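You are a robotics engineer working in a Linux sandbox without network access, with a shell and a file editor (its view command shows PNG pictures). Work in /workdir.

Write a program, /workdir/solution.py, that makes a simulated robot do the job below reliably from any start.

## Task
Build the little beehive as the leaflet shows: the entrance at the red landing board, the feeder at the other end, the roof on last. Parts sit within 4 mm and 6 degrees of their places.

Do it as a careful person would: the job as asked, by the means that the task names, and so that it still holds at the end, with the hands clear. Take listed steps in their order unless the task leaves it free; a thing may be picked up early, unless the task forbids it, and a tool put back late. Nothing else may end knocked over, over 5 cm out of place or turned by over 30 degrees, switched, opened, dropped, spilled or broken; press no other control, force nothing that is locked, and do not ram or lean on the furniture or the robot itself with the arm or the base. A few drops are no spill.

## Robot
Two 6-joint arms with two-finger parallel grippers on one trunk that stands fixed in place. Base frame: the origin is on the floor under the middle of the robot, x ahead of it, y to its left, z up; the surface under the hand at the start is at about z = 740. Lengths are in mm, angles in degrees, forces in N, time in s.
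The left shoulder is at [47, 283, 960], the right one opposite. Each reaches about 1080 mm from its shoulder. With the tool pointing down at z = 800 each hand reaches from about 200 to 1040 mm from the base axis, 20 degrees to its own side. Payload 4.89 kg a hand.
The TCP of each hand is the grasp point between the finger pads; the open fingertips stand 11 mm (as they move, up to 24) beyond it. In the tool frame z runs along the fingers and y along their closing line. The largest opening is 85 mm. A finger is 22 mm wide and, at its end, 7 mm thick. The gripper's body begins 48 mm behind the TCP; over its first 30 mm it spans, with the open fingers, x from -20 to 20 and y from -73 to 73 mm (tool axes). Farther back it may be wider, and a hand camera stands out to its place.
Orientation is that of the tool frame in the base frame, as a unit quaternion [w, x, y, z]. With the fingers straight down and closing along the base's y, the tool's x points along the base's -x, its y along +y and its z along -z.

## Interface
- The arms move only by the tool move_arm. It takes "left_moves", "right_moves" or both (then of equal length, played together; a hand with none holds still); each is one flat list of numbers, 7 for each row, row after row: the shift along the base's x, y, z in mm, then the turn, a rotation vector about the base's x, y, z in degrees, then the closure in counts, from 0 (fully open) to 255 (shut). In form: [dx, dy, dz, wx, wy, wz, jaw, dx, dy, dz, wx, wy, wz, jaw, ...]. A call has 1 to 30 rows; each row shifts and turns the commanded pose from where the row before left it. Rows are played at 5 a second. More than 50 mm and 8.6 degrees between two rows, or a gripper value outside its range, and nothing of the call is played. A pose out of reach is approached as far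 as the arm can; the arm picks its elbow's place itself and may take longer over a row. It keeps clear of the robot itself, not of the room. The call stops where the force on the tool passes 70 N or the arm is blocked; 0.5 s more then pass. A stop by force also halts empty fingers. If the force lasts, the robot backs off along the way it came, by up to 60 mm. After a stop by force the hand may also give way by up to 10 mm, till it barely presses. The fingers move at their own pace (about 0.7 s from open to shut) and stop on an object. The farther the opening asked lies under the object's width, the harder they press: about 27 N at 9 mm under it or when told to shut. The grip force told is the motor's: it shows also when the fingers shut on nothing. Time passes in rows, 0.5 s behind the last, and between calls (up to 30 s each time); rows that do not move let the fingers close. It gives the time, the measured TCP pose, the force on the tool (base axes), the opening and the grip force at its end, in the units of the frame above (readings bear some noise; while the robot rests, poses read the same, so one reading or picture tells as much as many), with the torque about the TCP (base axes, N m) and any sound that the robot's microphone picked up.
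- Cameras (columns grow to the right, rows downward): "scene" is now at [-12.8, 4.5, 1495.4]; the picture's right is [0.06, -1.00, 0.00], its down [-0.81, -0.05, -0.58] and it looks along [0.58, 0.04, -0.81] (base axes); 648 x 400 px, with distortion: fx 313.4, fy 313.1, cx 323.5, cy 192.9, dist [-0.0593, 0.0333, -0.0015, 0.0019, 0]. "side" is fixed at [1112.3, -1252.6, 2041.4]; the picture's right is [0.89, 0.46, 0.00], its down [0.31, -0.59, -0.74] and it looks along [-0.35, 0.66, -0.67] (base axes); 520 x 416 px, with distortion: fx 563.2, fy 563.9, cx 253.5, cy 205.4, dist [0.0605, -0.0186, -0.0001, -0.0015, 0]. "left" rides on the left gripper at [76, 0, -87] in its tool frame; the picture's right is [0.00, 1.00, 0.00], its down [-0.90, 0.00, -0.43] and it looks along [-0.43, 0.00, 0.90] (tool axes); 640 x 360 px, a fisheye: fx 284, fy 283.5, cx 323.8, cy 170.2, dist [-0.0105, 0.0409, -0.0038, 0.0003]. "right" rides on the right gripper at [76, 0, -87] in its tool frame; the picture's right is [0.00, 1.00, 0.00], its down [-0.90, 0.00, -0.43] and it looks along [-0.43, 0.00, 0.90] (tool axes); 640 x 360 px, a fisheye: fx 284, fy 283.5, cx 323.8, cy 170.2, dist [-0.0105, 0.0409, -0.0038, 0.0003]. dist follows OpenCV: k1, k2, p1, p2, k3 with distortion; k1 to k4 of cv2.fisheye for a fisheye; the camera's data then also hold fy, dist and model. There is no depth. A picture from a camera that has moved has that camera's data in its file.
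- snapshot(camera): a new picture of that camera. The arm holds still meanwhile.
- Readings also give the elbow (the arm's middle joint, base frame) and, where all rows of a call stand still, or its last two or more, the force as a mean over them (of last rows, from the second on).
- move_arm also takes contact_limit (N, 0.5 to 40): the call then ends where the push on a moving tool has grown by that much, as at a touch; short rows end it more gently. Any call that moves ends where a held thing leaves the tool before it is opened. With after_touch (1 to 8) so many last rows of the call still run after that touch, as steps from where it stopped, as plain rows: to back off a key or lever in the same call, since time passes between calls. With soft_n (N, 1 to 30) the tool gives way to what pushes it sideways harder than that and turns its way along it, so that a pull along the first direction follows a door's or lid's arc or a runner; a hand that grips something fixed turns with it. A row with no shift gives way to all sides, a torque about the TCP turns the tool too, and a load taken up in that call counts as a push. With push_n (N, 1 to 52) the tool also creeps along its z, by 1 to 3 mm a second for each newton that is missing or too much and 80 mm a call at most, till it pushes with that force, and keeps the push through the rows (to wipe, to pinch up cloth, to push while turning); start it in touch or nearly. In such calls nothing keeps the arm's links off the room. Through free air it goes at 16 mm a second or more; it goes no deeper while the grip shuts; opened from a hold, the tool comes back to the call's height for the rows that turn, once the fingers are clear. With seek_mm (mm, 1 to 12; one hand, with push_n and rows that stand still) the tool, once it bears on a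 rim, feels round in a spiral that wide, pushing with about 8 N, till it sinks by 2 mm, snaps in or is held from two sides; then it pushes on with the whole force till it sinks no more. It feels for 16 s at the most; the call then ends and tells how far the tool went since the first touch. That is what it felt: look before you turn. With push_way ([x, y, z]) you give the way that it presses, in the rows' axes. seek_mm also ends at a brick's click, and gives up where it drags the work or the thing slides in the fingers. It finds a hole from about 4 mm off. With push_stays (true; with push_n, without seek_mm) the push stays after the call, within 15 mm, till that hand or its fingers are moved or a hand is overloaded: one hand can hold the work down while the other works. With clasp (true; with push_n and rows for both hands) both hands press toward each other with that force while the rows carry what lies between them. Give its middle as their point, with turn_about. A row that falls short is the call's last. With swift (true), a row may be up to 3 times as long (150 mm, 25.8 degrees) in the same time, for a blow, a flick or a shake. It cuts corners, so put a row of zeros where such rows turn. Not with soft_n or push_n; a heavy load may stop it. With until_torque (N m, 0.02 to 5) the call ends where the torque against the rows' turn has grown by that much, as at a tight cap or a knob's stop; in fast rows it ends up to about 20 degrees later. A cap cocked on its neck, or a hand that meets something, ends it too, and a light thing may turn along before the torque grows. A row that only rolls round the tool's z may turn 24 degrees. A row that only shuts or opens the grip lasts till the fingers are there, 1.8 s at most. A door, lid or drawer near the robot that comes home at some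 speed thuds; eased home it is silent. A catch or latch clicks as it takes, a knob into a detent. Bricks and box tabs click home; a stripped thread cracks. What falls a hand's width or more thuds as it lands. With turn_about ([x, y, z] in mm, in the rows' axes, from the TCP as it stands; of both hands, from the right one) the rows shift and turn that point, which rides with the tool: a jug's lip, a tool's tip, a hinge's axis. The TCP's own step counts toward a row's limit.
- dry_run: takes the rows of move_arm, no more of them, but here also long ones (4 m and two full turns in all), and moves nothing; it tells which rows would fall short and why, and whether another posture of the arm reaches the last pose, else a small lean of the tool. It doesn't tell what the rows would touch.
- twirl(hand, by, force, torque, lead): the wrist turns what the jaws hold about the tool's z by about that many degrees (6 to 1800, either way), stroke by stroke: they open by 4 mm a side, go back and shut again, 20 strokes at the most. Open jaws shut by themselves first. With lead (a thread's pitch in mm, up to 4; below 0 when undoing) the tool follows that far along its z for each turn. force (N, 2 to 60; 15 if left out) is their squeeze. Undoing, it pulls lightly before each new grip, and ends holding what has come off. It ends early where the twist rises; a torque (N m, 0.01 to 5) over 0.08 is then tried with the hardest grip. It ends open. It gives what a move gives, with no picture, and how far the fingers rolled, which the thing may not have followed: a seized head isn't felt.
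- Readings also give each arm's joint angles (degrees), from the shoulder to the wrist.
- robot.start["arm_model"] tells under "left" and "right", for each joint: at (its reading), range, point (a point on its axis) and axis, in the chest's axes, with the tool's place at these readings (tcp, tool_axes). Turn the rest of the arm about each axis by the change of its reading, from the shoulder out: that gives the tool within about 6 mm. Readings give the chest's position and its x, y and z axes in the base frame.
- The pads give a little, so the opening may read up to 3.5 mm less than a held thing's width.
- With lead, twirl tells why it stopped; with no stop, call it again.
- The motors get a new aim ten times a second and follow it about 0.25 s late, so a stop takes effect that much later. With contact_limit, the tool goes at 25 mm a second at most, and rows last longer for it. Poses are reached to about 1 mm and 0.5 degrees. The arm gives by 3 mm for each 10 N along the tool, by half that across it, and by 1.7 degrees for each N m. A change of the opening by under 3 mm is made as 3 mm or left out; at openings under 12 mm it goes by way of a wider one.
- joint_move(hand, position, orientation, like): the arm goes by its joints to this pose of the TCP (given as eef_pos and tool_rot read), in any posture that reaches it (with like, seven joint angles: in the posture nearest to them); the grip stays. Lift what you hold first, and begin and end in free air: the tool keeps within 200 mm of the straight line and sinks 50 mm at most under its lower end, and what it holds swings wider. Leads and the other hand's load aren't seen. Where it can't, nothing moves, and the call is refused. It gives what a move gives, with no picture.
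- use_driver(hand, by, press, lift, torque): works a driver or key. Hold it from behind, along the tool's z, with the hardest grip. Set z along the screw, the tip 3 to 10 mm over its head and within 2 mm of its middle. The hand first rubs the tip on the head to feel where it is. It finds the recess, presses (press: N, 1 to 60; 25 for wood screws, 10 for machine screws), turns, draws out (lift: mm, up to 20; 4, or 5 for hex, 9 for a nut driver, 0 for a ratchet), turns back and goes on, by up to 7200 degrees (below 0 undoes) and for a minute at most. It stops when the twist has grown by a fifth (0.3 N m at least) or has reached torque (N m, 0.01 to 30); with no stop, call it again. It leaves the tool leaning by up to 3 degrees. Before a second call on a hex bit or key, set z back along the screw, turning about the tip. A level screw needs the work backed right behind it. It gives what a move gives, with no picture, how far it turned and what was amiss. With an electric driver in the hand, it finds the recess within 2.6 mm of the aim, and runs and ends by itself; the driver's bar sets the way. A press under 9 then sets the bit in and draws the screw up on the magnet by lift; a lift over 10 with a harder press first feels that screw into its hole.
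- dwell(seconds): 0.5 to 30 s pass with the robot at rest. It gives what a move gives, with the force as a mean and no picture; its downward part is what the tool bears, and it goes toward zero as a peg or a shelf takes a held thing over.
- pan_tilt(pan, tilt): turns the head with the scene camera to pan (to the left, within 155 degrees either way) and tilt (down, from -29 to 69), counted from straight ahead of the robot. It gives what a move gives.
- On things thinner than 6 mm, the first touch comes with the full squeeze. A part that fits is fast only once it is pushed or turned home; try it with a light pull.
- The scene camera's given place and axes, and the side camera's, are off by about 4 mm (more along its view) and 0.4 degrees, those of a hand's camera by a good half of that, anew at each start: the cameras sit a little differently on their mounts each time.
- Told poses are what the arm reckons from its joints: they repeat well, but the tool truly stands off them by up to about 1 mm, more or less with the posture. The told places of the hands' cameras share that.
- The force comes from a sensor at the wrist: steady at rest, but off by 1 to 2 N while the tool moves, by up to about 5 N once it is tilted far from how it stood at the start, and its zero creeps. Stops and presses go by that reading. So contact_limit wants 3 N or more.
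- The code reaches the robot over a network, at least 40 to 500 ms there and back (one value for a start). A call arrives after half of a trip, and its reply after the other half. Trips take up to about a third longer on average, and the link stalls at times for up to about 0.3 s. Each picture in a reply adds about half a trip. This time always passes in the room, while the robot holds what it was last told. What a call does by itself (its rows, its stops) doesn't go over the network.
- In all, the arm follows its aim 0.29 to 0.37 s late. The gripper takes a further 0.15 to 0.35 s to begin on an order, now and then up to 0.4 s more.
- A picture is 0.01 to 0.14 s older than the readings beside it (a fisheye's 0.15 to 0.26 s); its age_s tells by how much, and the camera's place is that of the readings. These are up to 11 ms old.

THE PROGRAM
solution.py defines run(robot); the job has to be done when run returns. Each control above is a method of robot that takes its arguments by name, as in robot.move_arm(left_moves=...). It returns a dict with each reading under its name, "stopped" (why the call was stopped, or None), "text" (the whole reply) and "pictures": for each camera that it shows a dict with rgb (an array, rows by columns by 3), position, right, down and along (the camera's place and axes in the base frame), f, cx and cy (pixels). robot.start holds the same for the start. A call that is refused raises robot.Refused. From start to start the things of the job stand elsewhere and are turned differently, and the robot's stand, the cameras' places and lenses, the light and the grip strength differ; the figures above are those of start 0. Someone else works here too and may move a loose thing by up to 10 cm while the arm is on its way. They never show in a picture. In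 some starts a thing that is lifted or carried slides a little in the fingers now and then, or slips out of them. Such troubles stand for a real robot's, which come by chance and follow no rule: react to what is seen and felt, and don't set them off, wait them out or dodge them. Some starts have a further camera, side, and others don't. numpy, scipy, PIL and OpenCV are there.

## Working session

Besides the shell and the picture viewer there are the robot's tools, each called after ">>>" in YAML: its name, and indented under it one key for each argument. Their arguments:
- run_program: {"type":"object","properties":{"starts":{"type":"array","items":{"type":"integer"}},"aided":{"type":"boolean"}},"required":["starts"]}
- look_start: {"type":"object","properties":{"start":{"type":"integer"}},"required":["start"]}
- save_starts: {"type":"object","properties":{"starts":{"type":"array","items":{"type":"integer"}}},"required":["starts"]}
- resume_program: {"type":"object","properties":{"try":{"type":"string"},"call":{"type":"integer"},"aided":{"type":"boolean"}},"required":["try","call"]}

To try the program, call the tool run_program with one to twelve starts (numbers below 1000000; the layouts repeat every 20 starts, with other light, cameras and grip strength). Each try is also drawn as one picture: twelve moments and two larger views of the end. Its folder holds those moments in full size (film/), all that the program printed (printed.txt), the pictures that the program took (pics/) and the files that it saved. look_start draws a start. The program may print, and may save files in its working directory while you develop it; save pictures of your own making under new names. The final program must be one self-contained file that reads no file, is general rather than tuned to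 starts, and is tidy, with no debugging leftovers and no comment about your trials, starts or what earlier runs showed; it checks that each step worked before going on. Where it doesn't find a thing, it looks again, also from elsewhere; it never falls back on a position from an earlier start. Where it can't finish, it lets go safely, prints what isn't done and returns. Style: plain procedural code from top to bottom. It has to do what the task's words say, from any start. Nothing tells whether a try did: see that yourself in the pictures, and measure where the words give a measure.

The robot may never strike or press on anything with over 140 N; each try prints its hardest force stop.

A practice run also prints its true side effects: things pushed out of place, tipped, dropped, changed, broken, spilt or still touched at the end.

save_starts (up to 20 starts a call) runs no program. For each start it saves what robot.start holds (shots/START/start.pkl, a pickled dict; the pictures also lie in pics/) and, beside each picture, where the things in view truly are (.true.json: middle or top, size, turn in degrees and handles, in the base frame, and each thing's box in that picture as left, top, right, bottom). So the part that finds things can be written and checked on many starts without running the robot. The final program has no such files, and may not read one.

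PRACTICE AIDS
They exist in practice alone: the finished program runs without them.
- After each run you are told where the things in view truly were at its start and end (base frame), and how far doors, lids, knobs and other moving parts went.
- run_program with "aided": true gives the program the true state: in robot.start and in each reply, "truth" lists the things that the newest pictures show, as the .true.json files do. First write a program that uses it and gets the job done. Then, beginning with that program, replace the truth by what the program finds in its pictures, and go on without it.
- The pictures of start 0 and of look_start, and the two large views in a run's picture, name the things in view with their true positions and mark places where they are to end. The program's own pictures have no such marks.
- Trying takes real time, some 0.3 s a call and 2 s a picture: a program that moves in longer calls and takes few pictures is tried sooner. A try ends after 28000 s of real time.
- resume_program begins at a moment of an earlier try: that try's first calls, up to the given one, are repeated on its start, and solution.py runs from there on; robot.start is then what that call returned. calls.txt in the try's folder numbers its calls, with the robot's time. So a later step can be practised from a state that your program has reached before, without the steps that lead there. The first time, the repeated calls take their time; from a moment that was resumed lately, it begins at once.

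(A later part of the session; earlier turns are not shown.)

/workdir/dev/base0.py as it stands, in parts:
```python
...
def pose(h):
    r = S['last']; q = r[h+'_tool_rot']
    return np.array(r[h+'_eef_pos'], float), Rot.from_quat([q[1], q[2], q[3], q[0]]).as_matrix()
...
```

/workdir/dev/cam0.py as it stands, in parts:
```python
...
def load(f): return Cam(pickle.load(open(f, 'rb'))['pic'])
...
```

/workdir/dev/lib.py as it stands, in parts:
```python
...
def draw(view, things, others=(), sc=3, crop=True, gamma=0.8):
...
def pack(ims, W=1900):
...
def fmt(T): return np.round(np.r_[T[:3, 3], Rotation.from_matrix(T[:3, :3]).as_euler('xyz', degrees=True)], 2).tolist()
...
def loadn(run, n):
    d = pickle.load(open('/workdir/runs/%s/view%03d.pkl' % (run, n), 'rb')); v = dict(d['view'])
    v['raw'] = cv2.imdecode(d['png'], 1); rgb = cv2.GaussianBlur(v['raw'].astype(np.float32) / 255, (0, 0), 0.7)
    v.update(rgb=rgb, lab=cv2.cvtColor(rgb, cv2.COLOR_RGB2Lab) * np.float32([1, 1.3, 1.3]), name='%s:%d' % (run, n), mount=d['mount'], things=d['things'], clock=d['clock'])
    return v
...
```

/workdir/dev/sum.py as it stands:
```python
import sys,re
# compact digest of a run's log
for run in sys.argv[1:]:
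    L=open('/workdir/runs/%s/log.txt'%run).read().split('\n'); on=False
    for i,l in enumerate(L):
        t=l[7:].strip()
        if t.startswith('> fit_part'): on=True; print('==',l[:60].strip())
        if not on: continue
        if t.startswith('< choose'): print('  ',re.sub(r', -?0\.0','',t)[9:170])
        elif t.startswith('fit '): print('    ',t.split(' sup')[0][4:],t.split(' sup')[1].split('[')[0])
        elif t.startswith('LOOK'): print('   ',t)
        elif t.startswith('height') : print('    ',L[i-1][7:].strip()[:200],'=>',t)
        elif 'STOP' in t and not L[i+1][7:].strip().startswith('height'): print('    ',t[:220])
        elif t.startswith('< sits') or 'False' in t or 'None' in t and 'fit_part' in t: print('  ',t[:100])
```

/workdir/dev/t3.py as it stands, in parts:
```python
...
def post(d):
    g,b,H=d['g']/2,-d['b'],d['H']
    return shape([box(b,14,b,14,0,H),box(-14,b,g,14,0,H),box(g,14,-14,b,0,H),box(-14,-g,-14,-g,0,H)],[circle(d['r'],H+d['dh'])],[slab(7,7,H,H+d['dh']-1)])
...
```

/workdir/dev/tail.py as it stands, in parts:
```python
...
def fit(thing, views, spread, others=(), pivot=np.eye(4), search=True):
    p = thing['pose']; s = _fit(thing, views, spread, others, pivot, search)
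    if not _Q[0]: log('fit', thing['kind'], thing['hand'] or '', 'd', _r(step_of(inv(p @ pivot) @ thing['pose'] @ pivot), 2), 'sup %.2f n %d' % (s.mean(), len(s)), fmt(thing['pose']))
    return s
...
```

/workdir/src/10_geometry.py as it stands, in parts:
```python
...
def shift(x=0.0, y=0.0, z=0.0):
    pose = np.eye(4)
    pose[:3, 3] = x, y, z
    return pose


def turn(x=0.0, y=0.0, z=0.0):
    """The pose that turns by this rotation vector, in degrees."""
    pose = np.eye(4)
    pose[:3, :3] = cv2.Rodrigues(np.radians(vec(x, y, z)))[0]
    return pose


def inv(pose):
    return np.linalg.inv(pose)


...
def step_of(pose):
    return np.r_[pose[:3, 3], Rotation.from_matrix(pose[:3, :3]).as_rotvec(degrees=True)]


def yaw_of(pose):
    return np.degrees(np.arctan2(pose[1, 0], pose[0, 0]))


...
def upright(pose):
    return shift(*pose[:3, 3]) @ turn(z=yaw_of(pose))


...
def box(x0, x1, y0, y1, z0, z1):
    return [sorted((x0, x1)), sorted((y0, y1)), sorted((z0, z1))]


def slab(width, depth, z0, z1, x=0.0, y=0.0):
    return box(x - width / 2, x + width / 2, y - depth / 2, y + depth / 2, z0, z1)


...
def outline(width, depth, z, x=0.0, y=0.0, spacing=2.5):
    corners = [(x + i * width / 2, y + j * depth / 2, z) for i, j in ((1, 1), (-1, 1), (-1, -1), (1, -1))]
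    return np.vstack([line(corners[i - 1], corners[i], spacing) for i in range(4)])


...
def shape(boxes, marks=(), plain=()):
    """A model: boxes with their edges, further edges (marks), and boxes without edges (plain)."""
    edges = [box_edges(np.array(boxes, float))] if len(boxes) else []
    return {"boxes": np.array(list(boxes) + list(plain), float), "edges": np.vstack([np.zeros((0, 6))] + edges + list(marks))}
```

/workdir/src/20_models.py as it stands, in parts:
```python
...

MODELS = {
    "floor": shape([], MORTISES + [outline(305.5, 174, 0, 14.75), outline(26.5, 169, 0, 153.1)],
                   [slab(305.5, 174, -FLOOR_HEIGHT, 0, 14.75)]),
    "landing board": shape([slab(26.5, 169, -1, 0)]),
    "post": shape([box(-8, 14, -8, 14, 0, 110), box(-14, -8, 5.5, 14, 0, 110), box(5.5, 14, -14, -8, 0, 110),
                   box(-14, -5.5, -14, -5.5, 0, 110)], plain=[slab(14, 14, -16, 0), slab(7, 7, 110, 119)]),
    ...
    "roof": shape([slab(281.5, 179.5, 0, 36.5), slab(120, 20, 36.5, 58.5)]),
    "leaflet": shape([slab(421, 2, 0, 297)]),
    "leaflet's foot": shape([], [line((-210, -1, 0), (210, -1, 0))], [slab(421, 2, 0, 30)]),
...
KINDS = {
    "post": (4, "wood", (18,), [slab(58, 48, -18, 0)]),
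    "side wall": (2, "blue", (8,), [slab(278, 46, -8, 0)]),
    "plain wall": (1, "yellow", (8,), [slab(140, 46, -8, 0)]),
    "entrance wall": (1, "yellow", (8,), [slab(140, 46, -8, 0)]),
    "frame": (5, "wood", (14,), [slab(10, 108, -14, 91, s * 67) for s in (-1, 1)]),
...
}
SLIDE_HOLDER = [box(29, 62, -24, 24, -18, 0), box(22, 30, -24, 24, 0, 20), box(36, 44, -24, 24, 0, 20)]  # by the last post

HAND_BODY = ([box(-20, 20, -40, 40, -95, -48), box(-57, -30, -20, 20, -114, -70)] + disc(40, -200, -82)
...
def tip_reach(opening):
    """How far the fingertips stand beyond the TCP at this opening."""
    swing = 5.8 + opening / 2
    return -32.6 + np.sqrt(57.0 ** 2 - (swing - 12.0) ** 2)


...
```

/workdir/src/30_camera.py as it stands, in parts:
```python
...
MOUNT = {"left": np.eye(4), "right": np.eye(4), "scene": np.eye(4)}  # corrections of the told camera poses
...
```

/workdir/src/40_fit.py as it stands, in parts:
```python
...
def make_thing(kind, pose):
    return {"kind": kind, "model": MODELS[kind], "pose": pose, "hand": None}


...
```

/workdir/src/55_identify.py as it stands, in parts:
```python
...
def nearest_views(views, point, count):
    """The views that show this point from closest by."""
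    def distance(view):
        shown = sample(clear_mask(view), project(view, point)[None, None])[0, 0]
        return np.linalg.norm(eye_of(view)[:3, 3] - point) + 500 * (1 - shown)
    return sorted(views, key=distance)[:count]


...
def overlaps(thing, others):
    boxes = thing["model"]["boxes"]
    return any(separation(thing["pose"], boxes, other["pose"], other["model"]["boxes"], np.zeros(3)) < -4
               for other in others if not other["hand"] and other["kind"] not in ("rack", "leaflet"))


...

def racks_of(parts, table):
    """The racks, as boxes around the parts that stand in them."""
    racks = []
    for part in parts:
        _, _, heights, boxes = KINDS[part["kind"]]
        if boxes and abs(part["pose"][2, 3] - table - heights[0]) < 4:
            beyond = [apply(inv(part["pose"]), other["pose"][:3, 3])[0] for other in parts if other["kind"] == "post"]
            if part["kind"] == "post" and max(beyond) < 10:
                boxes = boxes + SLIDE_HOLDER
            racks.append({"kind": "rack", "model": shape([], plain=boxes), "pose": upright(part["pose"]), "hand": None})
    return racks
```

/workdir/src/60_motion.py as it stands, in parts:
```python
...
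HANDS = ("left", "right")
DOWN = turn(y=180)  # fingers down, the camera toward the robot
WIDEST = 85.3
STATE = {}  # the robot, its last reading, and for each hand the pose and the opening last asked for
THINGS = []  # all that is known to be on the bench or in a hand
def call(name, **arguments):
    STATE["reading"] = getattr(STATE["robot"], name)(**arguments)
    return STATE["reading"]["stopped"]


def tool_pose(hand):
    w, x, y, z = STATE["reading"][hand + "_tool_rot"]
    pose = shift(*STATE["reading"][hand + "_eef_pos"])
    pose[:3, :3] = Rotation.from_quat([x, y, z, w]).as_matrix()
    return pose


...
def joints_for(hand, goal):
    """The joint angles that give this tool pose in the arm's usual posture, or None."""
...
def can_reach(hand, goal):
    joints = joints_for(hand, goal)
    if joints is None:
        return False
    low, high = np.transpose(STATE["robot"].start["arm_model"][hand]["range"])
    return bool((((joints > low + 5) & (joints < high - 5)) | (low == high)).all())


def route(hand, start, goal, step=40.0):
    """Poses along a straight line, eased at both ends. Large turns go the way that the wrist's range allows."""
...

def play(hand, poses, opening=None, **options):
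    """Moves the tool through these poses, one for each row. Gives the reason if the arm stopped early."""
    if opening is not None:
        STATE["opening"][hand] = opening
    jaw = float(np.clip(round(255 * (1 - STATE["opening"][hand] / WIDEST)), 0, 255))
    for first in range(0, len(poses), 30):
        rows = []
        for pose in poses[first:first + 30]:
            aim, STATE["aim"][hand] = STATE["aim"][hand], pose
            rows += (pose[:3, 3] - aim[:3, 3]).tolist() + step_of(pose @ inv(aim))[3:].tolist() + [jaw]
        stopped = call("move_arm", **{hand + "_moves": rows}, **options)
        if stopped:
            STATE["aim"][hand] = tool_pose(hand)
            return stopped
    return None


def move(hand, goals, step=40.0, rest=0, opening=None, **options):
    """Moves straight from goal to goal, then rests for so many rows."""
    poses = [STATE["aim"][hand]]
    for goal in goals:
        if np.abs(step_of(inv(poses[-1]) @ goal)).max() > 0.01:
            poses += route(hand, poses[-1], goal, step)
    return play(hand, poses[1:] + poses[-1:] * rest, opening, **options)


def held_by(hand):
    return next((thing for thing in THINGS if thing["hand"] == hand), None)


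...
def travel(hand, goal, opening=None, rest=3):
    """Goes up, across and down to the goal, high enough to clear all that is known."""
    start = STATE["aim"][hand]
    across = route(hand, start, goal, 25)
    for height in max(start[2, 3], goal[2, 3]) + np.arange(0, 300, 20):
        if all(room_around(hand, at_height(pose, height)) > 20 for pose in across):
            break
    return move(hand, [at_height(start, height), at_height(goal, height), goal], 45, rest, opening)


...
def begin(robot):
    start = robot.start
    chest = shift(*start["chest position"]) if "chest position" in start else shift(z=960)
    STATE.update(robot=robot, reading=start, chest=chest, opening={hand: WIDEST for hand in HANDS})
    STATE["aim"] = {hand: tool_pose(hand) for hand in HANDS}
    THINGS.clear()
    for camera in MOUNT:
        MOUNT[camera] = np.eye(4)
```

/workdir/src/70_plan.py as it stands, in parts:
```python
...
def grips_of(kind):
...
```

```bash
cd /workdir; awk '/> fit_part/{c++} c==3' runs/010_start4/log.txt | cut -c1-170 | sed -n '1,200p' | grep -v "^.......  *[<>]" ; grep "STOP" runs/010_start4/log.txt | head -1 | cut -c130-; python dev/sum.py 010_start7 | awk '/^==/{c++} c==3||c==12' | cut -c1-200; grep -n "fit floor" runs/010_start4/log.txt | head -12 | cut -c1-150
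```

```text
 211.3    . 81 l 18  [471.7, 11.3, 909.2] err [1.6, -2.7, -0.3] [0.1, -0.2, 0.3] F [0.0, 0.7, 0.6] [-0.09, 0.01, -0.02] w 85.1 0.0 
 211.3    LOOK 29 left
 211.3    fit post  d [0.45, 0.34, 0.02, -0.02, -0.0, 0.47] sup 0.55 n 149 [470.2, 13.6, 757.6, -0.1, 0.0, -89.5]
 214.1    . 83 l 4  [471.7, 11.3, 909.2] err [1.6, -2.7, -0.3] [0.1, -0.2, 0.3] F [0.0, 0.8, 0.2] [-0.11, 0.0, -0.01] w 41.6 0.0 
 215.5    . 84 l 3  [470.5, 14.5, 894.8] err [1.6, -1.7, -0.9] [-0.2, -0.0, 0.3] F [0.0, 0.0, 1.1] [0.0, -0.01, -0.01] w 41.6 0.0 
 218.8    . 85 l 12 cl6 [470.5, 13.2, 864.9] err [1.7, -2.1, -0.5] [-0.1, 0.2, 0.3] F [0.9, 0.5, 0.8] [-0.06, 0.12, 0.01] w 41.6 0.0 
 221.0    . 86 l 4  [470.3, 13.3, 865.0] err [1.5, -2.0, -0.4] [-0.0, -0.2, 0.3] F [0.6, 0.6, 1.4] [-0.1, 0.12, 0.01] w 28.1 29.0 
 223.1    . 87 l 6  [470.3, 13.1, 889.7] err [1.5, -2.2, -0.7] [-0.1, -0.3, 0.3] F [0.6, 0.9, 0.0] [-0.12, 0.09, -0.01] w 28.1 28.0 
 230.0    . 88 l 30  [569.3, 126.1, 1027.1] err [2.2, -1.0, -0.9] [0.2, 0.1, 0.1] F [0.2, 0.1, 0.0] [-0.02, 0.03, 0.0] w 28.1 29.0 
 231.7    . 89 l 4  [570.4, 128.2, 1027.1] err [1.7, -0.8, -0.9] [0.2, 0.1, 0.2] F [0.5, -0.2, -0.5] [0.06, 0.07, -0.01] w 28.1 29.0 
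 231.7    LOOK 30 left
 231.7    fit post left d [-0.44, 0.56, 0.55, 0.27, -0.34, 0.09] sup 0.47 n 143 [-0.6, 0.1, 107.8, 179.7, 0.3, -179.9]
 231.7    fit floor  d [-0.17, -0.18, -0.01, 0.0, -0.0, 0.21] sup 0.55 n 319 [635.2, 10.6, 763.7, 0.0, 0.0, -90.0]
 238.7    . 91 l 18 cl8 [568.9, 127.7, 899.1] err [1.8, -1.6, -1.4] [0.3, -0.1, 0.0] F [0.6, 0.5, 0.6] [-0.07, 0.09, 0.0] w 28.1 28.0 
 238.7    LOOK 31 left
 238.7    fit post left d [-0.38, 0.03, 0.34, -0.01, -0.89, -0.02] sup 0.42 n 143 [-2.5, 0.2, 108.2, 179.7, 1.2, -179.9]
 238.7    fit floor  d [0.22, -0.38, -0.02, 0.0, -0.0, 0.07] sup 0.48 n 281 [634.8, 10.4, 763.7, 0.0, -0.0, -89.9]
 241.2    . 93 l 6 cl8 [568.8, 128.3, 891.9] err [2.4, -1.3, -1.4] [0.3, 0.1, 0.2] F [0.4, 0.8, 0.0] [-0.07, 0.06, -0.01] w 28.1 28.0 
 244.2    . 94 l 19 cl10 [568.3, 128.1, 886.6] err [2.5, -1.2, 16.4] [0.2, 0.2, 0.4] F [0.5, 0.9, 0.6] [-0.12, -0.02, -0.01] w 28.1 29.0 STOP stopped in row 12 (left hand
 244.2    height 14.72
 244.2    height 14.72
 245.8    . 95 l 4  [568.2, 128.3, 906.0] err [-0.1, 0.2, 0.1] [-0.0, -0.0, 0.0] F [0.1, 0.8, -0.2] [-0.09, 0.02, -0.02] w 28.1 28.0 
 247.5    . 96 l 4 cl8 [568.0, 128.3, 899.6] err [-0.3, 0.5, -0.2] [-0.1, 0.1, -0.3] F [1.2, 0.2, 0.5] [-0.01, 0.18, 0.0] w 28.1 29.0 
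 247.5    LOOK 32 left
 247.5    fit post left d [-0.22, -0.02, 0.2, -0.25, 0.12, -0.01] sup 0.44 n 143 [-2.6, 0.6, 108.4, 180.0, 1.1, -179.9]
 247.5    fit floor  d [-0.09, 0.29, -0.01, 0.0, -0.0, 0.07] sup 0.49 n 279 [635.1, 10.5, 763.7, 0.0, -0.0, -89.8]
 250.0    . 98 l 6 cl8 [568.3, 127.3, 892.3] err [-0.4, -0.0, 0.1] [-0.3, -0.1, -0.2] F [0.5, 0.3, -0.1] [-0.01, 0.08, 0.01] w 28.1 29.0 
 253.0    . 99 l 19 cl10 [568.3, 127.1, 886.8] err [-0.4, -0.7, 17.8] [-0.2, -0.2, -0.1] F [0.7, 0.7, 0.6] [-0.1, 0.04, -0.01] w 28.1 29.0 STOP stopped in row 11 (left ha
 253.0    height 14.73
 253.0    height 14.73
 254.7    . 100 l 4  [568.4, 127.9, 905.9] err [0.1, 0.8, -0.2] [0.0, 0.0, 0.0] F [-0.2, 0.8, -0.1] [-0.09, -0.02, -0.01] w 28.1 29.0 
 256.4    . 101 l 4 cl8 [568.3, 127.9, 900.2] err [0.1, 0.9, -0.0] [0.1, -0.1, 0.1] F [0.4, 0.3, 0.0] [0.0, 0.07, 0.0] w 28.1 29.0 
 256.4    LOOK 33 left
 256.4    fit post left d [-0.07, -0.02, 0.08, -0.07, 0.06, -0.01] sup 0.44 n 136 [-2.5, 0.7, 108.5, -179.9, 1.1, -180.0]
 256.4    fit floor  d [-0.08, 0.12, -0.0, 0.0, -0.0, -0.03] sup 0.48 n 279 [635.2, 10.5, 763.7, 0.0, -0.0, -89.9]
 259.0    . 103 l 7 cl8 [568.6, 128.7, 892.1] err [0.2, 0.5, -0.1] [0.1, -0.1, 0.2] F [0.1, 0.1, -0.2] [0.01, 0.03, 0.0] w 28.1 29.0 
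 263.5    . 104 l 18 cl10 [568.1, 130.0, 871.0] err [-0.1, 1.3, 1.8] [0.1, -0.1, -0.1] F [-0.2, 0.2, 4.6] [0.03, 0.13, 0.0] w 28.1 28.0 
 263.5    height -1.15
 265.9    . 105 l 4  [568.1, 130.0, 871.0] err [-0.1, 1.3, 1.8] [0.1, -0.1, -0.1] F [0.3, 0.0, 0.4] [0.03, 0.06, -0.01] w 32.0 0.0 
 268.2    . 106 l 7  [568.3, 129.9, 913.7] err [0.1, 0.4, -0.5] [0.1, -0.1, -0.1] F [0.6, 0.5, 0.4] [-0.05, 0.09, -0.01] w 32.0 0.0 
 270.7    . 107 l 4  [568.3, 129.9, 913.6] err [0.1, 0.4, -0.6] [0.1, -0.1, -0.1] F [0.9, 0.5, 0.4] [-0.04, 0.15, -0.01] w 85.1 0.0 
 270.7    LOOK 34 left
 270.7    fit floor  d [0.31, -0.11, -0.03, 0.0, -0.0, 0.02] sup 0.49 n 269 [635.1, 10.2, 763.6, 0.0, -0.0, -89.8]
 270.7    fit post  d [0.51, -0.32, -1.24, -0.22, -0.12, -0.53] sup 0.53 n 130 [568.3, 128.7, 762.4, -0.2, -0.1, 89.6]
.1 29.0 STOP stopped in row 12 (left hand): the force on the tool changed by as much as was asked; the commanded pose now lies on the row's line, as far along as t
== 199.7  > fit_part (post, [-118.0, -67.0, 0.0, 0.0, 0.0, 180
   (left, post[320.8, -85.8, 757.5, 0.1, 0.1, -89.8]m0.54, grip[-0.0, 106.9, 180.0, 180.0], [-118.0, -67.0, 180.0])
    LOOK 29 left
     post  d [0.37, 0.27, 0.1, 0.02, 0.02, 0.12]  0.58 n 149 
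    LOOK 30 left
     post left d [-1.07, 0.58, 0.5, 0.54, 0.44, -0.05]  0.50 n 142 
     floor  d [-0.75, 1.3, 0.01, 0.0, -0.0, 0.11]  0.57 n 321 
    LOOK 31 left
     post left d [-0.22, 0.08, 0.21, 0.18, 0.11, 0.08]  0.47 n 142 
     floor  d [-0.07, -0.87, 0.08, 0.0, 0.0, 0.06]  0.51 n 281 
     . 94 l 18 cl10 [420.0, 26.9, 883.9] err [1.7, -1.2, 14.6] [0.4, -0.2, 0.4] F [0.0, 0.6, -0.1] [0.02, 0.07, 0.0] w 28.1 35.0 STOP stopped in row 11 (left hand): the force on the tool changed by as
     height 12.37 => height 12.37
    LOOK 32 left
     post left d [-0.19, 0.02, 0.19, -0.25, 0.06, 0.04]  0.47 n 142 
     floor  d [0.17, -0.17, 0.06, 0.0, 0.0, -0.03]  0.54 n 278 
     . 99 l 18 cl10 [420.2, 26.8, 870.5] err [0.9, -0.7, 2.4] [-0.2, 0.3, 0.0] F [-1.2, 1.8, 5.6] [-0.09, 0.04, 0.01] w 28.1 34.0 => height -1.27
    LOOK 33 left
     floor  d [-0.03, 0.04, 0.04, 0.0, -0.0, -0.04]  0.54 n 272 
     post  d [0.16, 0.6, -0.9, -0.62, -0.38, 0.05]  0.58 n 140 
   < sits True post[419.1, 29.7, 763.3, -0.6, -0.4, 90.1]m0.58
== 626.1  > fit_part (frame, [-54.0, 0.0, 17.5, 0.0, 0.0, 90.0
   (right, frame[552.7, -469.6, 752.6, -0.2, -0.1]m0.63, grip[-0.0, 105.9, 180.0, 180.0], [-54.0, 17.5, 90.0])
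    LOOK 69 right
     frame  d [-0.15, 0.56, 0.14, -0.0, -0.0, -0.04]  0.71 n 70 
    LOOK 70 right
     frame right d [-0.26, 0.24, -0.05, 0.02, -0.27, 0.06]  0.75 n 42 
     floor  d [-0.31, -0.26, -0.05, -0.0, -0.0, 0.17]  0.56 n 1254 
    LOOK 71 right
     frame right d [-0.09, 0.03, -0.42, 0.0, -0.02, -0.05]  0.74 n 43 
     floor  d [-0.39, 0.29, -0.0, -0.0, -0.0, -0.1]  0.54 n 1029 
     . 269 r 10 cl10 [485.8, -36.2, 891.4] err [0.8, 1.1, -0.7] [-0.3, -0.2, 0.2] F [-0.7, -0.2, 0.2] [0.03, -0.13, 0.01] w 16.1 35.0 => height 5.10
    LOOK 72 right
     floor  d [0.04, -0.0, 0.03, -0.01, -0.01, 0.03]  0.51 n 1308 
     frame  d [-0.09, 0.29, 0.27, -0.12, 0.39, -0.11]  0.77 n 72 
   < sits True frame[486.0, -35.2, 781.3, -0.1, 0.3, -0.2]m0.77
54:  84.1   fit floor  d [5.02, 9.2, 6.81, 0.0, -0.0, 0.2] sup 0.42 n 2686 [633.7, 8.5, 770.8, -0.0, -0.0, -90.1]
55:  84.1   fit floor  d [0.56, -0.15, -2.54, 0.0, 0.0, -0.2] sup 0.64 n 2690 [635.1, 9.5, 761.1, 0.0, 0.0, -90.2]
87: 118.9    fit floor  d [0.01, 0.03, 0.61, -0.0, -0.0, 0.02] sup 0.70 n 465 [635.0, 9.8, 764.0, -0.0, -0.0, -90.0]
103: 143.6    fit floor  d [-0.27, 0.16, -0.04, 0.0, -0.0, -0.07] sup 0.69 n 248 [635.2, 10.1, 763.9, -0.0, -0.0, -90.1]
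107: 145.8    fit floor  d [-0.29, -0.28, -0.03, 0.0, 0.0, 0.01] sup 0.68 n 247 [634.9, 10.4, 763.9, -0.0, -0.0, -90.0]
119: 159.4    fit floor  d [0.25, 0.17, -0.07, 0.0, -0.0, 0.01] sup 0.67 n 304 [635.1, 10.1, 763.8, 0.0, -0.0, -90.0]
142: 184.7    fit floor  d [-0.2, 0.05, -0.04, 0.0, 0.0, -0.08] sup 0.63 n 442 [635.1, 10.3, 763.8, 0.0, -0.0, -90.1]
146: 191.8    fit floor  d [-0.09, -0.15, -0.04, 0.0, 0.0, -0.01] sup 0.65 n 266 [635.0, 10.4, 763.8, 0.0, 0.0, -90.1]
158: 206.2    fit floor  d [-0.0, 0.39, -0.03, 0.0, 0.0, -0.05] sup 0.63 n 316 [635.4, 10.4, 763.7, 0.0, 0.0, -90.2]
182: 231.7    fit floor  d [-0.17, -0.18, -0.01, 0.0, -0.0, 0.21] sup 0.55 n 319 [635.2, 10.6, 763.7, 0.0, 0.0, -90.0]
186: 238.7    fit floor  d [0.22, -0.38, -0.02, 0.0, -0.0, 0.07] sup 0.48 n 281 [634.8, 10.4, 763.7, 0.0, -0.0, -89.9]
195: 247.5    fit floor  d [-0.09, 0.29, -0.01, 0.0, -0.0, 0.07] sup 0.49 n 279 [635.1, 10.5, 763.7, 0.0, -0.0, -89.8]
```

```bash
cd /workdir; cat >> dev/lib.py <<'E'
def things_of(v):
    return [dict(t, model=t.get('model', MODELS.get(t['kind']))) for t in v['things']]
class FakeRobot: pass
def fake(start):
    r = FakeRobot(); r.start = pickle.load(open('/workdir/shots/%d/start.pkl' % (start % 20), 'rb')); begin(r); return r
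E
cat > dev/dv.py <<'E'
import sys
exec(open('/workdir/dev/lib.py').read())
# dv.py run scale n... : each view with the things as the program knew them just after it
run=sys.argv[1]; sc=float(sys.argv[2]); ims=[]
for n in sys.argv[3:]:
    v=loadn(run,int(n)); MOUNT.update(v['mount']); th=things_of(v)
    ims.append(draw(v,[t for t in th if t['kind'] not in('table','rack') and t['hand'] in (None,v['camera'])],th,sc=sc,crop=False))
cv2.imwrite('/workdir/v/a.png',pack(ims,1930))
E
grep -n "LOOK" runs/010_start4/log.txt | sed -n '29,36p'; python dev/dv.py 010_start4 1.5 29 30 31 35
python - <<'E'
exec(open('/workdir/dev/lib.py').read())
fake(3)
for x,y in ((295,-348),(298,-296),(292,-400)):
  for z in (773,923):
    print(x,y,z,joints_for('right',shift(x,y,z)@turn(z=0)@DOWN))
print(STATE['robot'].start['arm_model']['right']['range'])
for r in ('009_start5','010_start3','010_start4','010_start6','010_start7'):
    v=loadn(r,25); print(r,step_of(v['mount']['left']),step_of(v['mount']['right']))
E
```

```text
169: 211.3    LOOK 29 left
180: 231.7    LOOK 30 left
184: 238.7    LOOK 31 left
193: 247.5    LOOK 32 left
202: 256.4    LOOK 33 left
215: 270.7    LOOK 34 left
227: 275.7    LOOK 35 left
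237: 293.0    LOOK 36 left
295 -348 773 [-16.01  -3.49   0.   163.82 160.34  90.   -16.01]
295 -348 923 [-16.01 -38.51   0.   147.49 108.99  90.   -16.01]
298 -296 773 [ -2.44   0.44   0.   160.33 160.78  90.    -2.44]
298 -296 923 [ -2.44 -32.47   0.   145.52 113.06  90.    -2.44]
292 -400 773 [-30.21  -6.25   0.   165.84 159.6   90.   -30.21]
292 -400 923 [-30.21 -42.29   0.   148.49 106.2   90.   -30.22]
[[-170.0, 170.0], [-95.0, 112.0], [0.0, 0.0], [2.0, 164.0], [-66.0, 273.0], [-170.0, 170.0], [-175.0, 175.0]]
009_start5 [4.27 0.69 0.92 0.08 0.09 0.03] [ 0.92  2.58  1.04 -0.18 -0.16  0.07]
010_start3 [ 1.07  0.66  0.68 -0.39 -0.09 -0.1 ] [-0.93  1.44  2.62 -0.23  0.02  0.2 ]
010_start4 [-0.13 -0.48  6.86 -0.07  0.24  0.09] [-0.25  1.23 -2.12  0.06  0.14 -0.18]
010_start6 [ 0.25  2.14  4.39  0.18  0.14 -0.  ] [ 1.5   0.43 -2.4  -0.19  0.03 -0.  ]
010_start7 [ 1.49  1.01  0.55 -0.1  -0.03 -0.73] [ 2.47  1.46  0.77 -0.17 -0.01  0.15]
```

View /workdir/v/a.png

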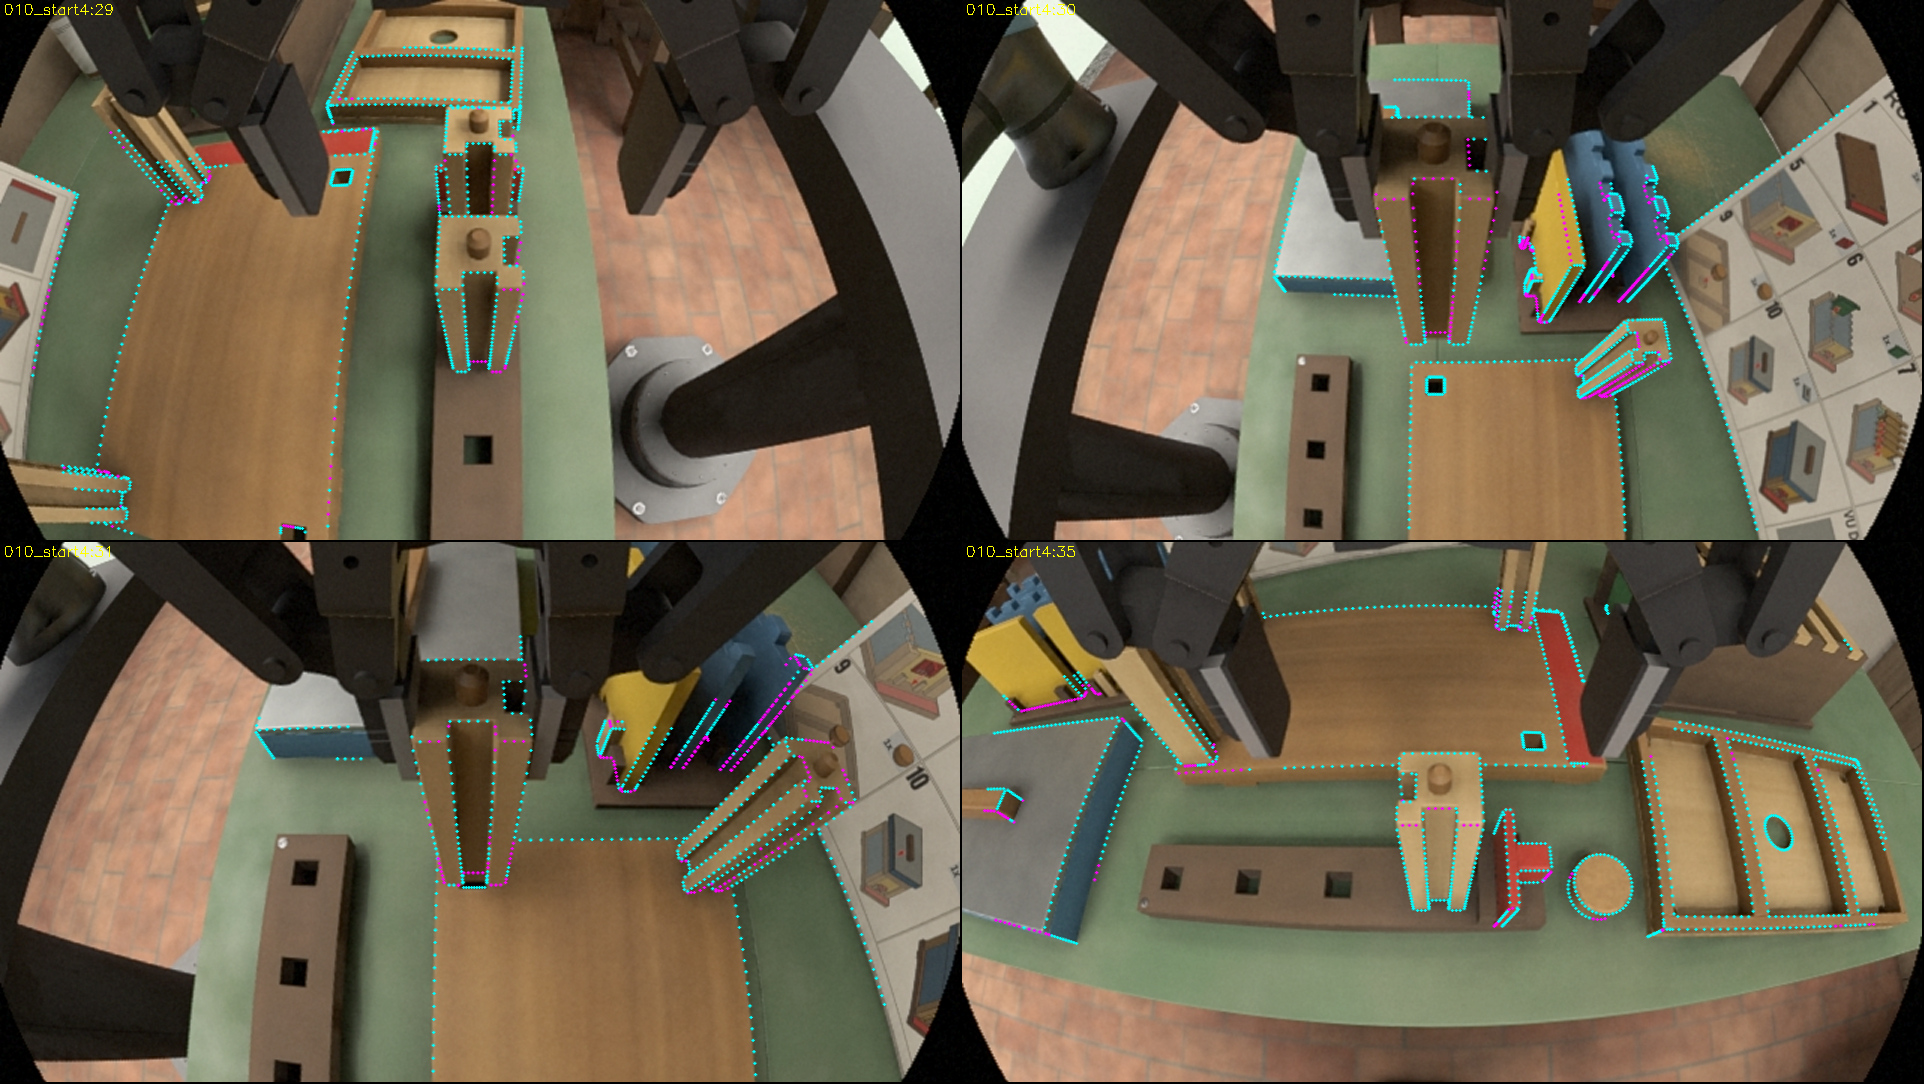

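```bash
cd /workdir; grep -n -A3 -E "^ *32[0-3]" runs/010_start3/calls.txt | cut -c1-300 | head -12; cat > dev/t16.py <<'E'
exec(open('/workdir/dev/lib.py').read())
import collections, re
res=collections.defaultdict(list)
for run in sys.argv[1:]:
    N=len(glob.glob('runs/%s/view*.pkl'%run)); nominal=None
    for n in range(19,N+1):
        v=loadn(run,n); MOUNT.update(v['mount']); th=things_of(v)
        held=[t for t in th if t['hand']==v['camera']]
        if not held: nominal=None; continue
        p=held[0]
        if nominal is None: nominal=p['pose'].copy()
        g=grips_of(p['kind'])[0]
        pads=inv(nominal)@shift(z=tip_reach(g['width'])-g['depth']/2)
        out=[]
        for sp in ((0.3,0.2,0.3,0.15,0.3,0.2),(1,0.3,1,.3,1.5,.5),(3,0.3,4,.3,4,.5)):
            p['pose']=nominal.copy(); s=fit(p,[v],sp,th,pads)
            foot=p['pose'][:3,3]-nominal[:3,3]; d=step_of(inv(nominal@pads)@p['pose']@pads)
            out.append(np.r_[foot,d[4],s.mean()])
        res[p['kind']].append(np.array(out))
for k,r in res.items():
    r=np.array(r); print(k,len(r))
    for i in range(3): print('   mean',r[:,i].mean(0),'sd',r[:,i].std(0),'max',np.abs(r[:,i]).max(0))
E
python dev/t16.py 009_start5 010_start3 010_start4 010_start6 010_start7
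```

```text
320:320 766.8 s move_arm
321:321 766.9 s snapshot
322:322 769.4 s move_arm
323:323 770.3 s move_arm
324-324 771.4 s move_arm
325-325 772.4 s move_arm
326-326 774.3 s move_arm
post 43
   mean [-0.28  0.04  0.   -0.05  0.47] sd [0.36 0.31 0.13 0.17 0.08] max [1.1  0.66 0.38 0.37 0.65]
   mean [-0.51 -0.17  0.44  0.08  0.51] sd [0.65 0.48 0.34 0.33 0.07] max [2.66 0.88 1.1  1.18 0.69]
   mean [-0.63 -0.18  0.84  0.24  0.52] sd [0.79 0.48 0.58 0.45 0.07] max [3.24 0.87 2.05 1.32 0.69]
side wall 20
   mean [ 0.02  0.2  -0.04  0.09  0.55] sd [0.1  0.05 0.09 0.07 0.03] max [0.2  0.28 0.2  0.23 0.61]
   mean [0.24 0.23 0.08 0.28 0.57] sd [0.54 0.12 0.23 0.32 0.03] max [1.08 0.5  0.54 0.81 0.62]
   mean [0.32 0.23 0.09 0.33 0.57] sd [0.55 0.11 0.26 0.31 0.03] max [1.2  0.49 0.62 0.95 0.62]
plain wall 10
   mean [-0.05  0.21  0.01  0.02  0.71] sd [0.2  0.07 0.04 0.11 0.04] max [0.34 0.3  0.07 0.22 0.77]
   mean [-0.1   0.19  0.12  0.03  0.73] sd [0.29 0.08 0.2  0.17 0.04] max [0.59 0.35 0.47 0.33 0.79]
   mean [-0.04  0.16  0.62  1.05  0.72] sd [0.31 0.06 0.56 0.51 0.05] max [0.58 0.24 1.59 1.63 0.78]
entrance wall 10
   mean [-0.16  0.53 -0.01 -0.01  0.62] sd [0.22 0.11 0.03 0.07 0.05] max [0.42 0.73 0.06 0.13 0.71]
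   mean [-0.08  0.67  0.09  0.27  0.65] sd [0.33 0.1  0.18 0.23 0.05] max [0.52 0.87 0.27 0.7  0.72]
   mean [-0.1   0.63  0.54  0.37  0.66] sd [0.35 0.11 0.52 0.24 0.05] max [0.55 0.89 1.16 0.72 0.72]
slide 10
   mean [-0.55  0.11 -0.18 -0.25  0.46] sd [0.14 0.02 0.05 0.14 0.04] max [0.74 0.14 0.27 0.39 0.55]
   mean [-0.78  0.25 -0.06 -0.32  0.52] sd [0.32 0.06 0.19 0.63 0.04] max [1.11 0.4  0.43 1.03 0.59]
   mean [-1.07  0.19  0.47 -0.12  0.53] sd [0.41 0.06 0.44 0.74 0.04] max [1.57 0.28 1.29 1.16 0.6 ]
feeder 10
   mean [-0.43  0.43  0.14 -0.22  0.34] sd [0.25 0.11 0.04 0.1  0.03] max [0.98 0.69 0.22 0.4  0.39]
   mean [-0.42  0.65  0.54 -0.16  0.36] sd [0.96 0.44 0.35 0.67 0.03] max [1.66 1.51 1.12 1.42 0.4 ]
   mean [0.89 0.63 1.62 1.01 0.37] sd [2.52 0.59 0.76 1.74 0.03] max [4.23 1.63 2.46 3.31 0.42]
frame 51
   mean [-0.21  0.23 -0.03  0.01  0.72] sd [0.2  0.08 0.04 0.04 0.04] max [0.61 0.4  0.15 0.11 0.81]
   mean [-0.32  0.23 -0.26 -0.09  0.74] sd [0.8  0.1  0.25 0.36 0.03] max [1.96 0.49 0.8  0.76 0.82]
   mean [-0.17  0.24 -0.7  -0.33  0.75] sd [1.46 0.11 0.62 0.57 0.03] max [3.48 0.5  2.03 1.77 0.82]
crown board 8
   mean [-0.05  0.35 -0.01  0.04  0.65] sd [0.19 0.09 0.19 0.05 0.02] max [0.33 0.47 0.29 0.14 0.67]
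   mean [-0.06  0.4  -0.02  0.02  0.65] sd [0.2  0.1  0.19 0.06 0.01] max [0.35 0.53 0.31 0.12 0.67]
   mean [-0.06  0.4  -0.02  0.02  0.65] sd [0.2  0.1  0.19 0.06 0.01] max [0.35 0.53 0.31 0.12 0.67]
cork 6
   mean [-0.04  0.16 -0.01  0.    0.44] sd [0.17 0.02 0.09 0.02 0.03] max [0.22 0.19 0.14 0.02 0.48]
   mean [-0.11  0.25  0.11 -0.03  0.44] sd [0.2  0.05 0.19 0.1  0.02] max [0.31 0.33 0.47 0.16 0.48]
   mean [-0.33  0.27  0.5  -0.11  0.45] sd [0.4  0.04 0.66 0.12 0.03] max [1.03 0.34 1.79 0.24 0.49]
roof 6
   mean [ 0.01  0.17 -0.16  0.14  0.51] sd [0.11 0.02 0.18 0.02 0.06] max [0.15 0.2  0.32 0.17 0.59]
   mean [ 0.46  0.21 -0.16  0.2   0.54] sd [0.78 0.03 0.29 0.13 0.04] max [1.6  0.24 0.37 0.4  0.6 ]
   mean [-0.48  0.21 -0.15  0.19  0.55] sd [0.56 0.04 0.33 0.13 0.03] max [1.32 0.25 0.4  0.39 0.6 ]
```

```bash
cd /workdir; python - <<'E'
p='/workdir/src/60_motion.py'; s=open(p).read()
s=s.replace('''STATE = {}  # the robot, its last reading, and for each hand the pose and the opening last asked for''','''STATE = {}  # the robot, its last reading, the openings last asked for, the hive and the hand at work''')
s=s.replace("(joints > low + 5) & (joints < high - 5)","(joints > low + 1.5) & (joints < high - 1.5)")
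a=s.index('def play('); b=s.index('def held_by')
s=s[:a]+'''def play(hand, poses, opening=None, **options):
    """Moves the tool from where it is through these poses, one for each row. Gives the reason if it didn't get there."""
    if opening is not None:
        STATE["opening"][hand] = opening
    jaw = np.clip(round(255 * (1 - STATE["opening"][hand] / WIDEST)), 0, 255)
    rows = [np.r_[after[:3, 3] - before[:3, 3], step_of(after @ inv(before))[3:], jaw]
            for before, after in zip([tool_pose(hand)] + poses, poses)]
    for first in range(0, len(rows), 30):
        stopped = call("move_arm", **{hand + "_moves": np.ravel(rows[first:first + 30]).tolist()}, **options)
        if stopped or distance(tool_pose(hand), poses[first:first + 30][-1]) > 15:
            return stopped or "fell short"
    return None


def move(hand, goals, step=40.0, rest=0, opening=None, **options):
    """Moves straight from goal to goal, then rests for so many rows."""
    poses = [tool_pose(hand)]
    for goal in goals:
        if np.abs(step_of(inv(poses[-1]) @ goal)).max() > 0.01:
            poses += route(hand, poses[-1], goal, step)
    return play(hand, poses[1:] + poses[-1:] * rest, opening, **options)


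def set_jaws(hand, opening):
    move(hand, [], rest=4, opening=opening)


'''+s[b:]
s=s.replace('start = STATE["aim"][hand]','start = tool_pose(hand)')
s=s.replace('''    STATE["aim"] = {hand: tool_pose(hand) for hand in HANDS}
''','')
open(p,'w').write(s)
p='/workdir/src/10_geometry.py'; s=open(p).read()
s=s.replace('''def yaw_of(pose):''','''def distance(pose, other):
    return np.linalg.norm(pose[:3, 3] - other[:3, 3])


def yaw_of(pose):''')
open(p,'w').write(s)
p='/workdir/src/55_identify.py'; s=open(p).read()
s=s.replace('''    def distance(view):''','''    def remoteness(view):''').replace("key=distance","key=remoteness")
a=s.index('def racks_of')
s=s[:a]+'''def racks_of(parts, table):
    """The racks, as boxes around the parts that stand in them."""
    return [dict(make_thing("rack", upright(part["pose"])), model=shape([], plain=KINDS[part["kind"]][3])) for part in parts
            if KINDS[part["kind"]][3] and abs(part["pose"][2, 3] - table - KINDS[part["kind"]][2][0]) < 4]


def find_post_rack(posts, views, others):
    """The rack of the posts, with the slide's holder at one end, as a list of one or none."""
    racks = [make_thing("post rack", upright(post["pose"]) @ shift(-x)) for post in posts[:1] for x in POST_SLOTS]
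    for rack in racks:
        rack["match"] = fit(rack, nearest_views(views, rack["pose"][:3, 3], 5), (1, 1, 0.5, 0.01, 0.01, 1), others).mean()
    return sorted(racks, key=lambda rack: -rack["match"])[:1]


'''
s=s.replace('other["kind"] not in ("rack", "leaflet")','other["kind"] not in ("rack", "post rack", "leaflet")')
open(p,'w').write(s)
p='/workdir/src/20_models.py'; s=open(p).read()
s=s.replace('''
MODELS = {''','''POST_SLOTS = (33.0, 91.0, 149.0, 207.0)  # from the slide's holder

MODELS = {''').replace("POST_SLOTS = (33.0, 91.0, 149.0, 207.0)","POST_SLOTS = (-33.0, -91.0, -149.0, -207.0)")
s=s.replace('''    "leaflet": shape(''','''    "post rack": shape([box(s * 3, s * 11, -24, 24, 0, 20) for s in (-1, 1)],
                       [outline(14.6, 14.6, 0, x, 0, 1.5) for x in POST_SLOTS] + [outline(261, 48, 0, -102.5)],
                       [slab(261, 48, -18, 0, -102.5)]),
    "rack": shape([]),
    "leaflet": shape(''')
s=s.replace('''"post": (4, "wood", (18,), [slab(58, 48, -18, 0)]),''','''"post": (4, "wood", (18,), []),''')
s=s.replace('''SLIDE_HOLDER = [box(29, 62, -24, 24, -18, 0), box(22, 30, -24, 24, 0, 20), box(36, 44, -24, 24, 0, 20)]  # by the last post
''','')
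open(p,'w').write(s)
E
cat > dev/t17.py <<'E'
exec(open('/workdir/dev/lib.py').read())
run='010_start4'; ims=[]
for n in (30,35,40,53,54,55,56,57):
    v=loadn(run,n); MOUNT.update(v['mount']); th=[t for t in things_of(v) if t['kind']!='rack']
    r=make_thing('post rack',shift(470,-77,757.6)@turn(z=-90))
    s=fit(r,[v],(1,1,.3,.01,.01,.5),th); print(n,fmt(r['pose']),s.mean(),len(s))
    if len(s)>30: ims.append(draw(v,[r],th,sc=3))
cv2.imwrite('v/a.png',pack(ims))
E
python dev/t17.py
```

```text
30 [470.16, -76.77, 757.53, -0.0, -0.0, -90.09] 0.6676375785023362 169
35 [470.09, -76.78, 757.5, 0.0, -0.0, -90.0] 0.38409646460445274 277
40 [470.02, -76.8, 757.49, 0.0, -0.0, -90.03] 0.533613589910689 325
53 [470.14, -77.57, 757.55, -0.0, -0.0, -90.14] 0.6442607960613848 14
54 [470.07, -77.0, 757.6, -0.0, -0.0, -90.05] 0.6888714853780159 5
55 [470.04, -76.96, 757.52, 0.0, -0.0, -90.08] 0.5338918797041211 329
56 [469.91, -76.86, 757.43, 0.0, -0.0, -90.08] 0.6259586480361948 310
57 [469.69, -76.63, 757.53, 0.0, -0.0, -90.05] 0.6012430369296515 248
```

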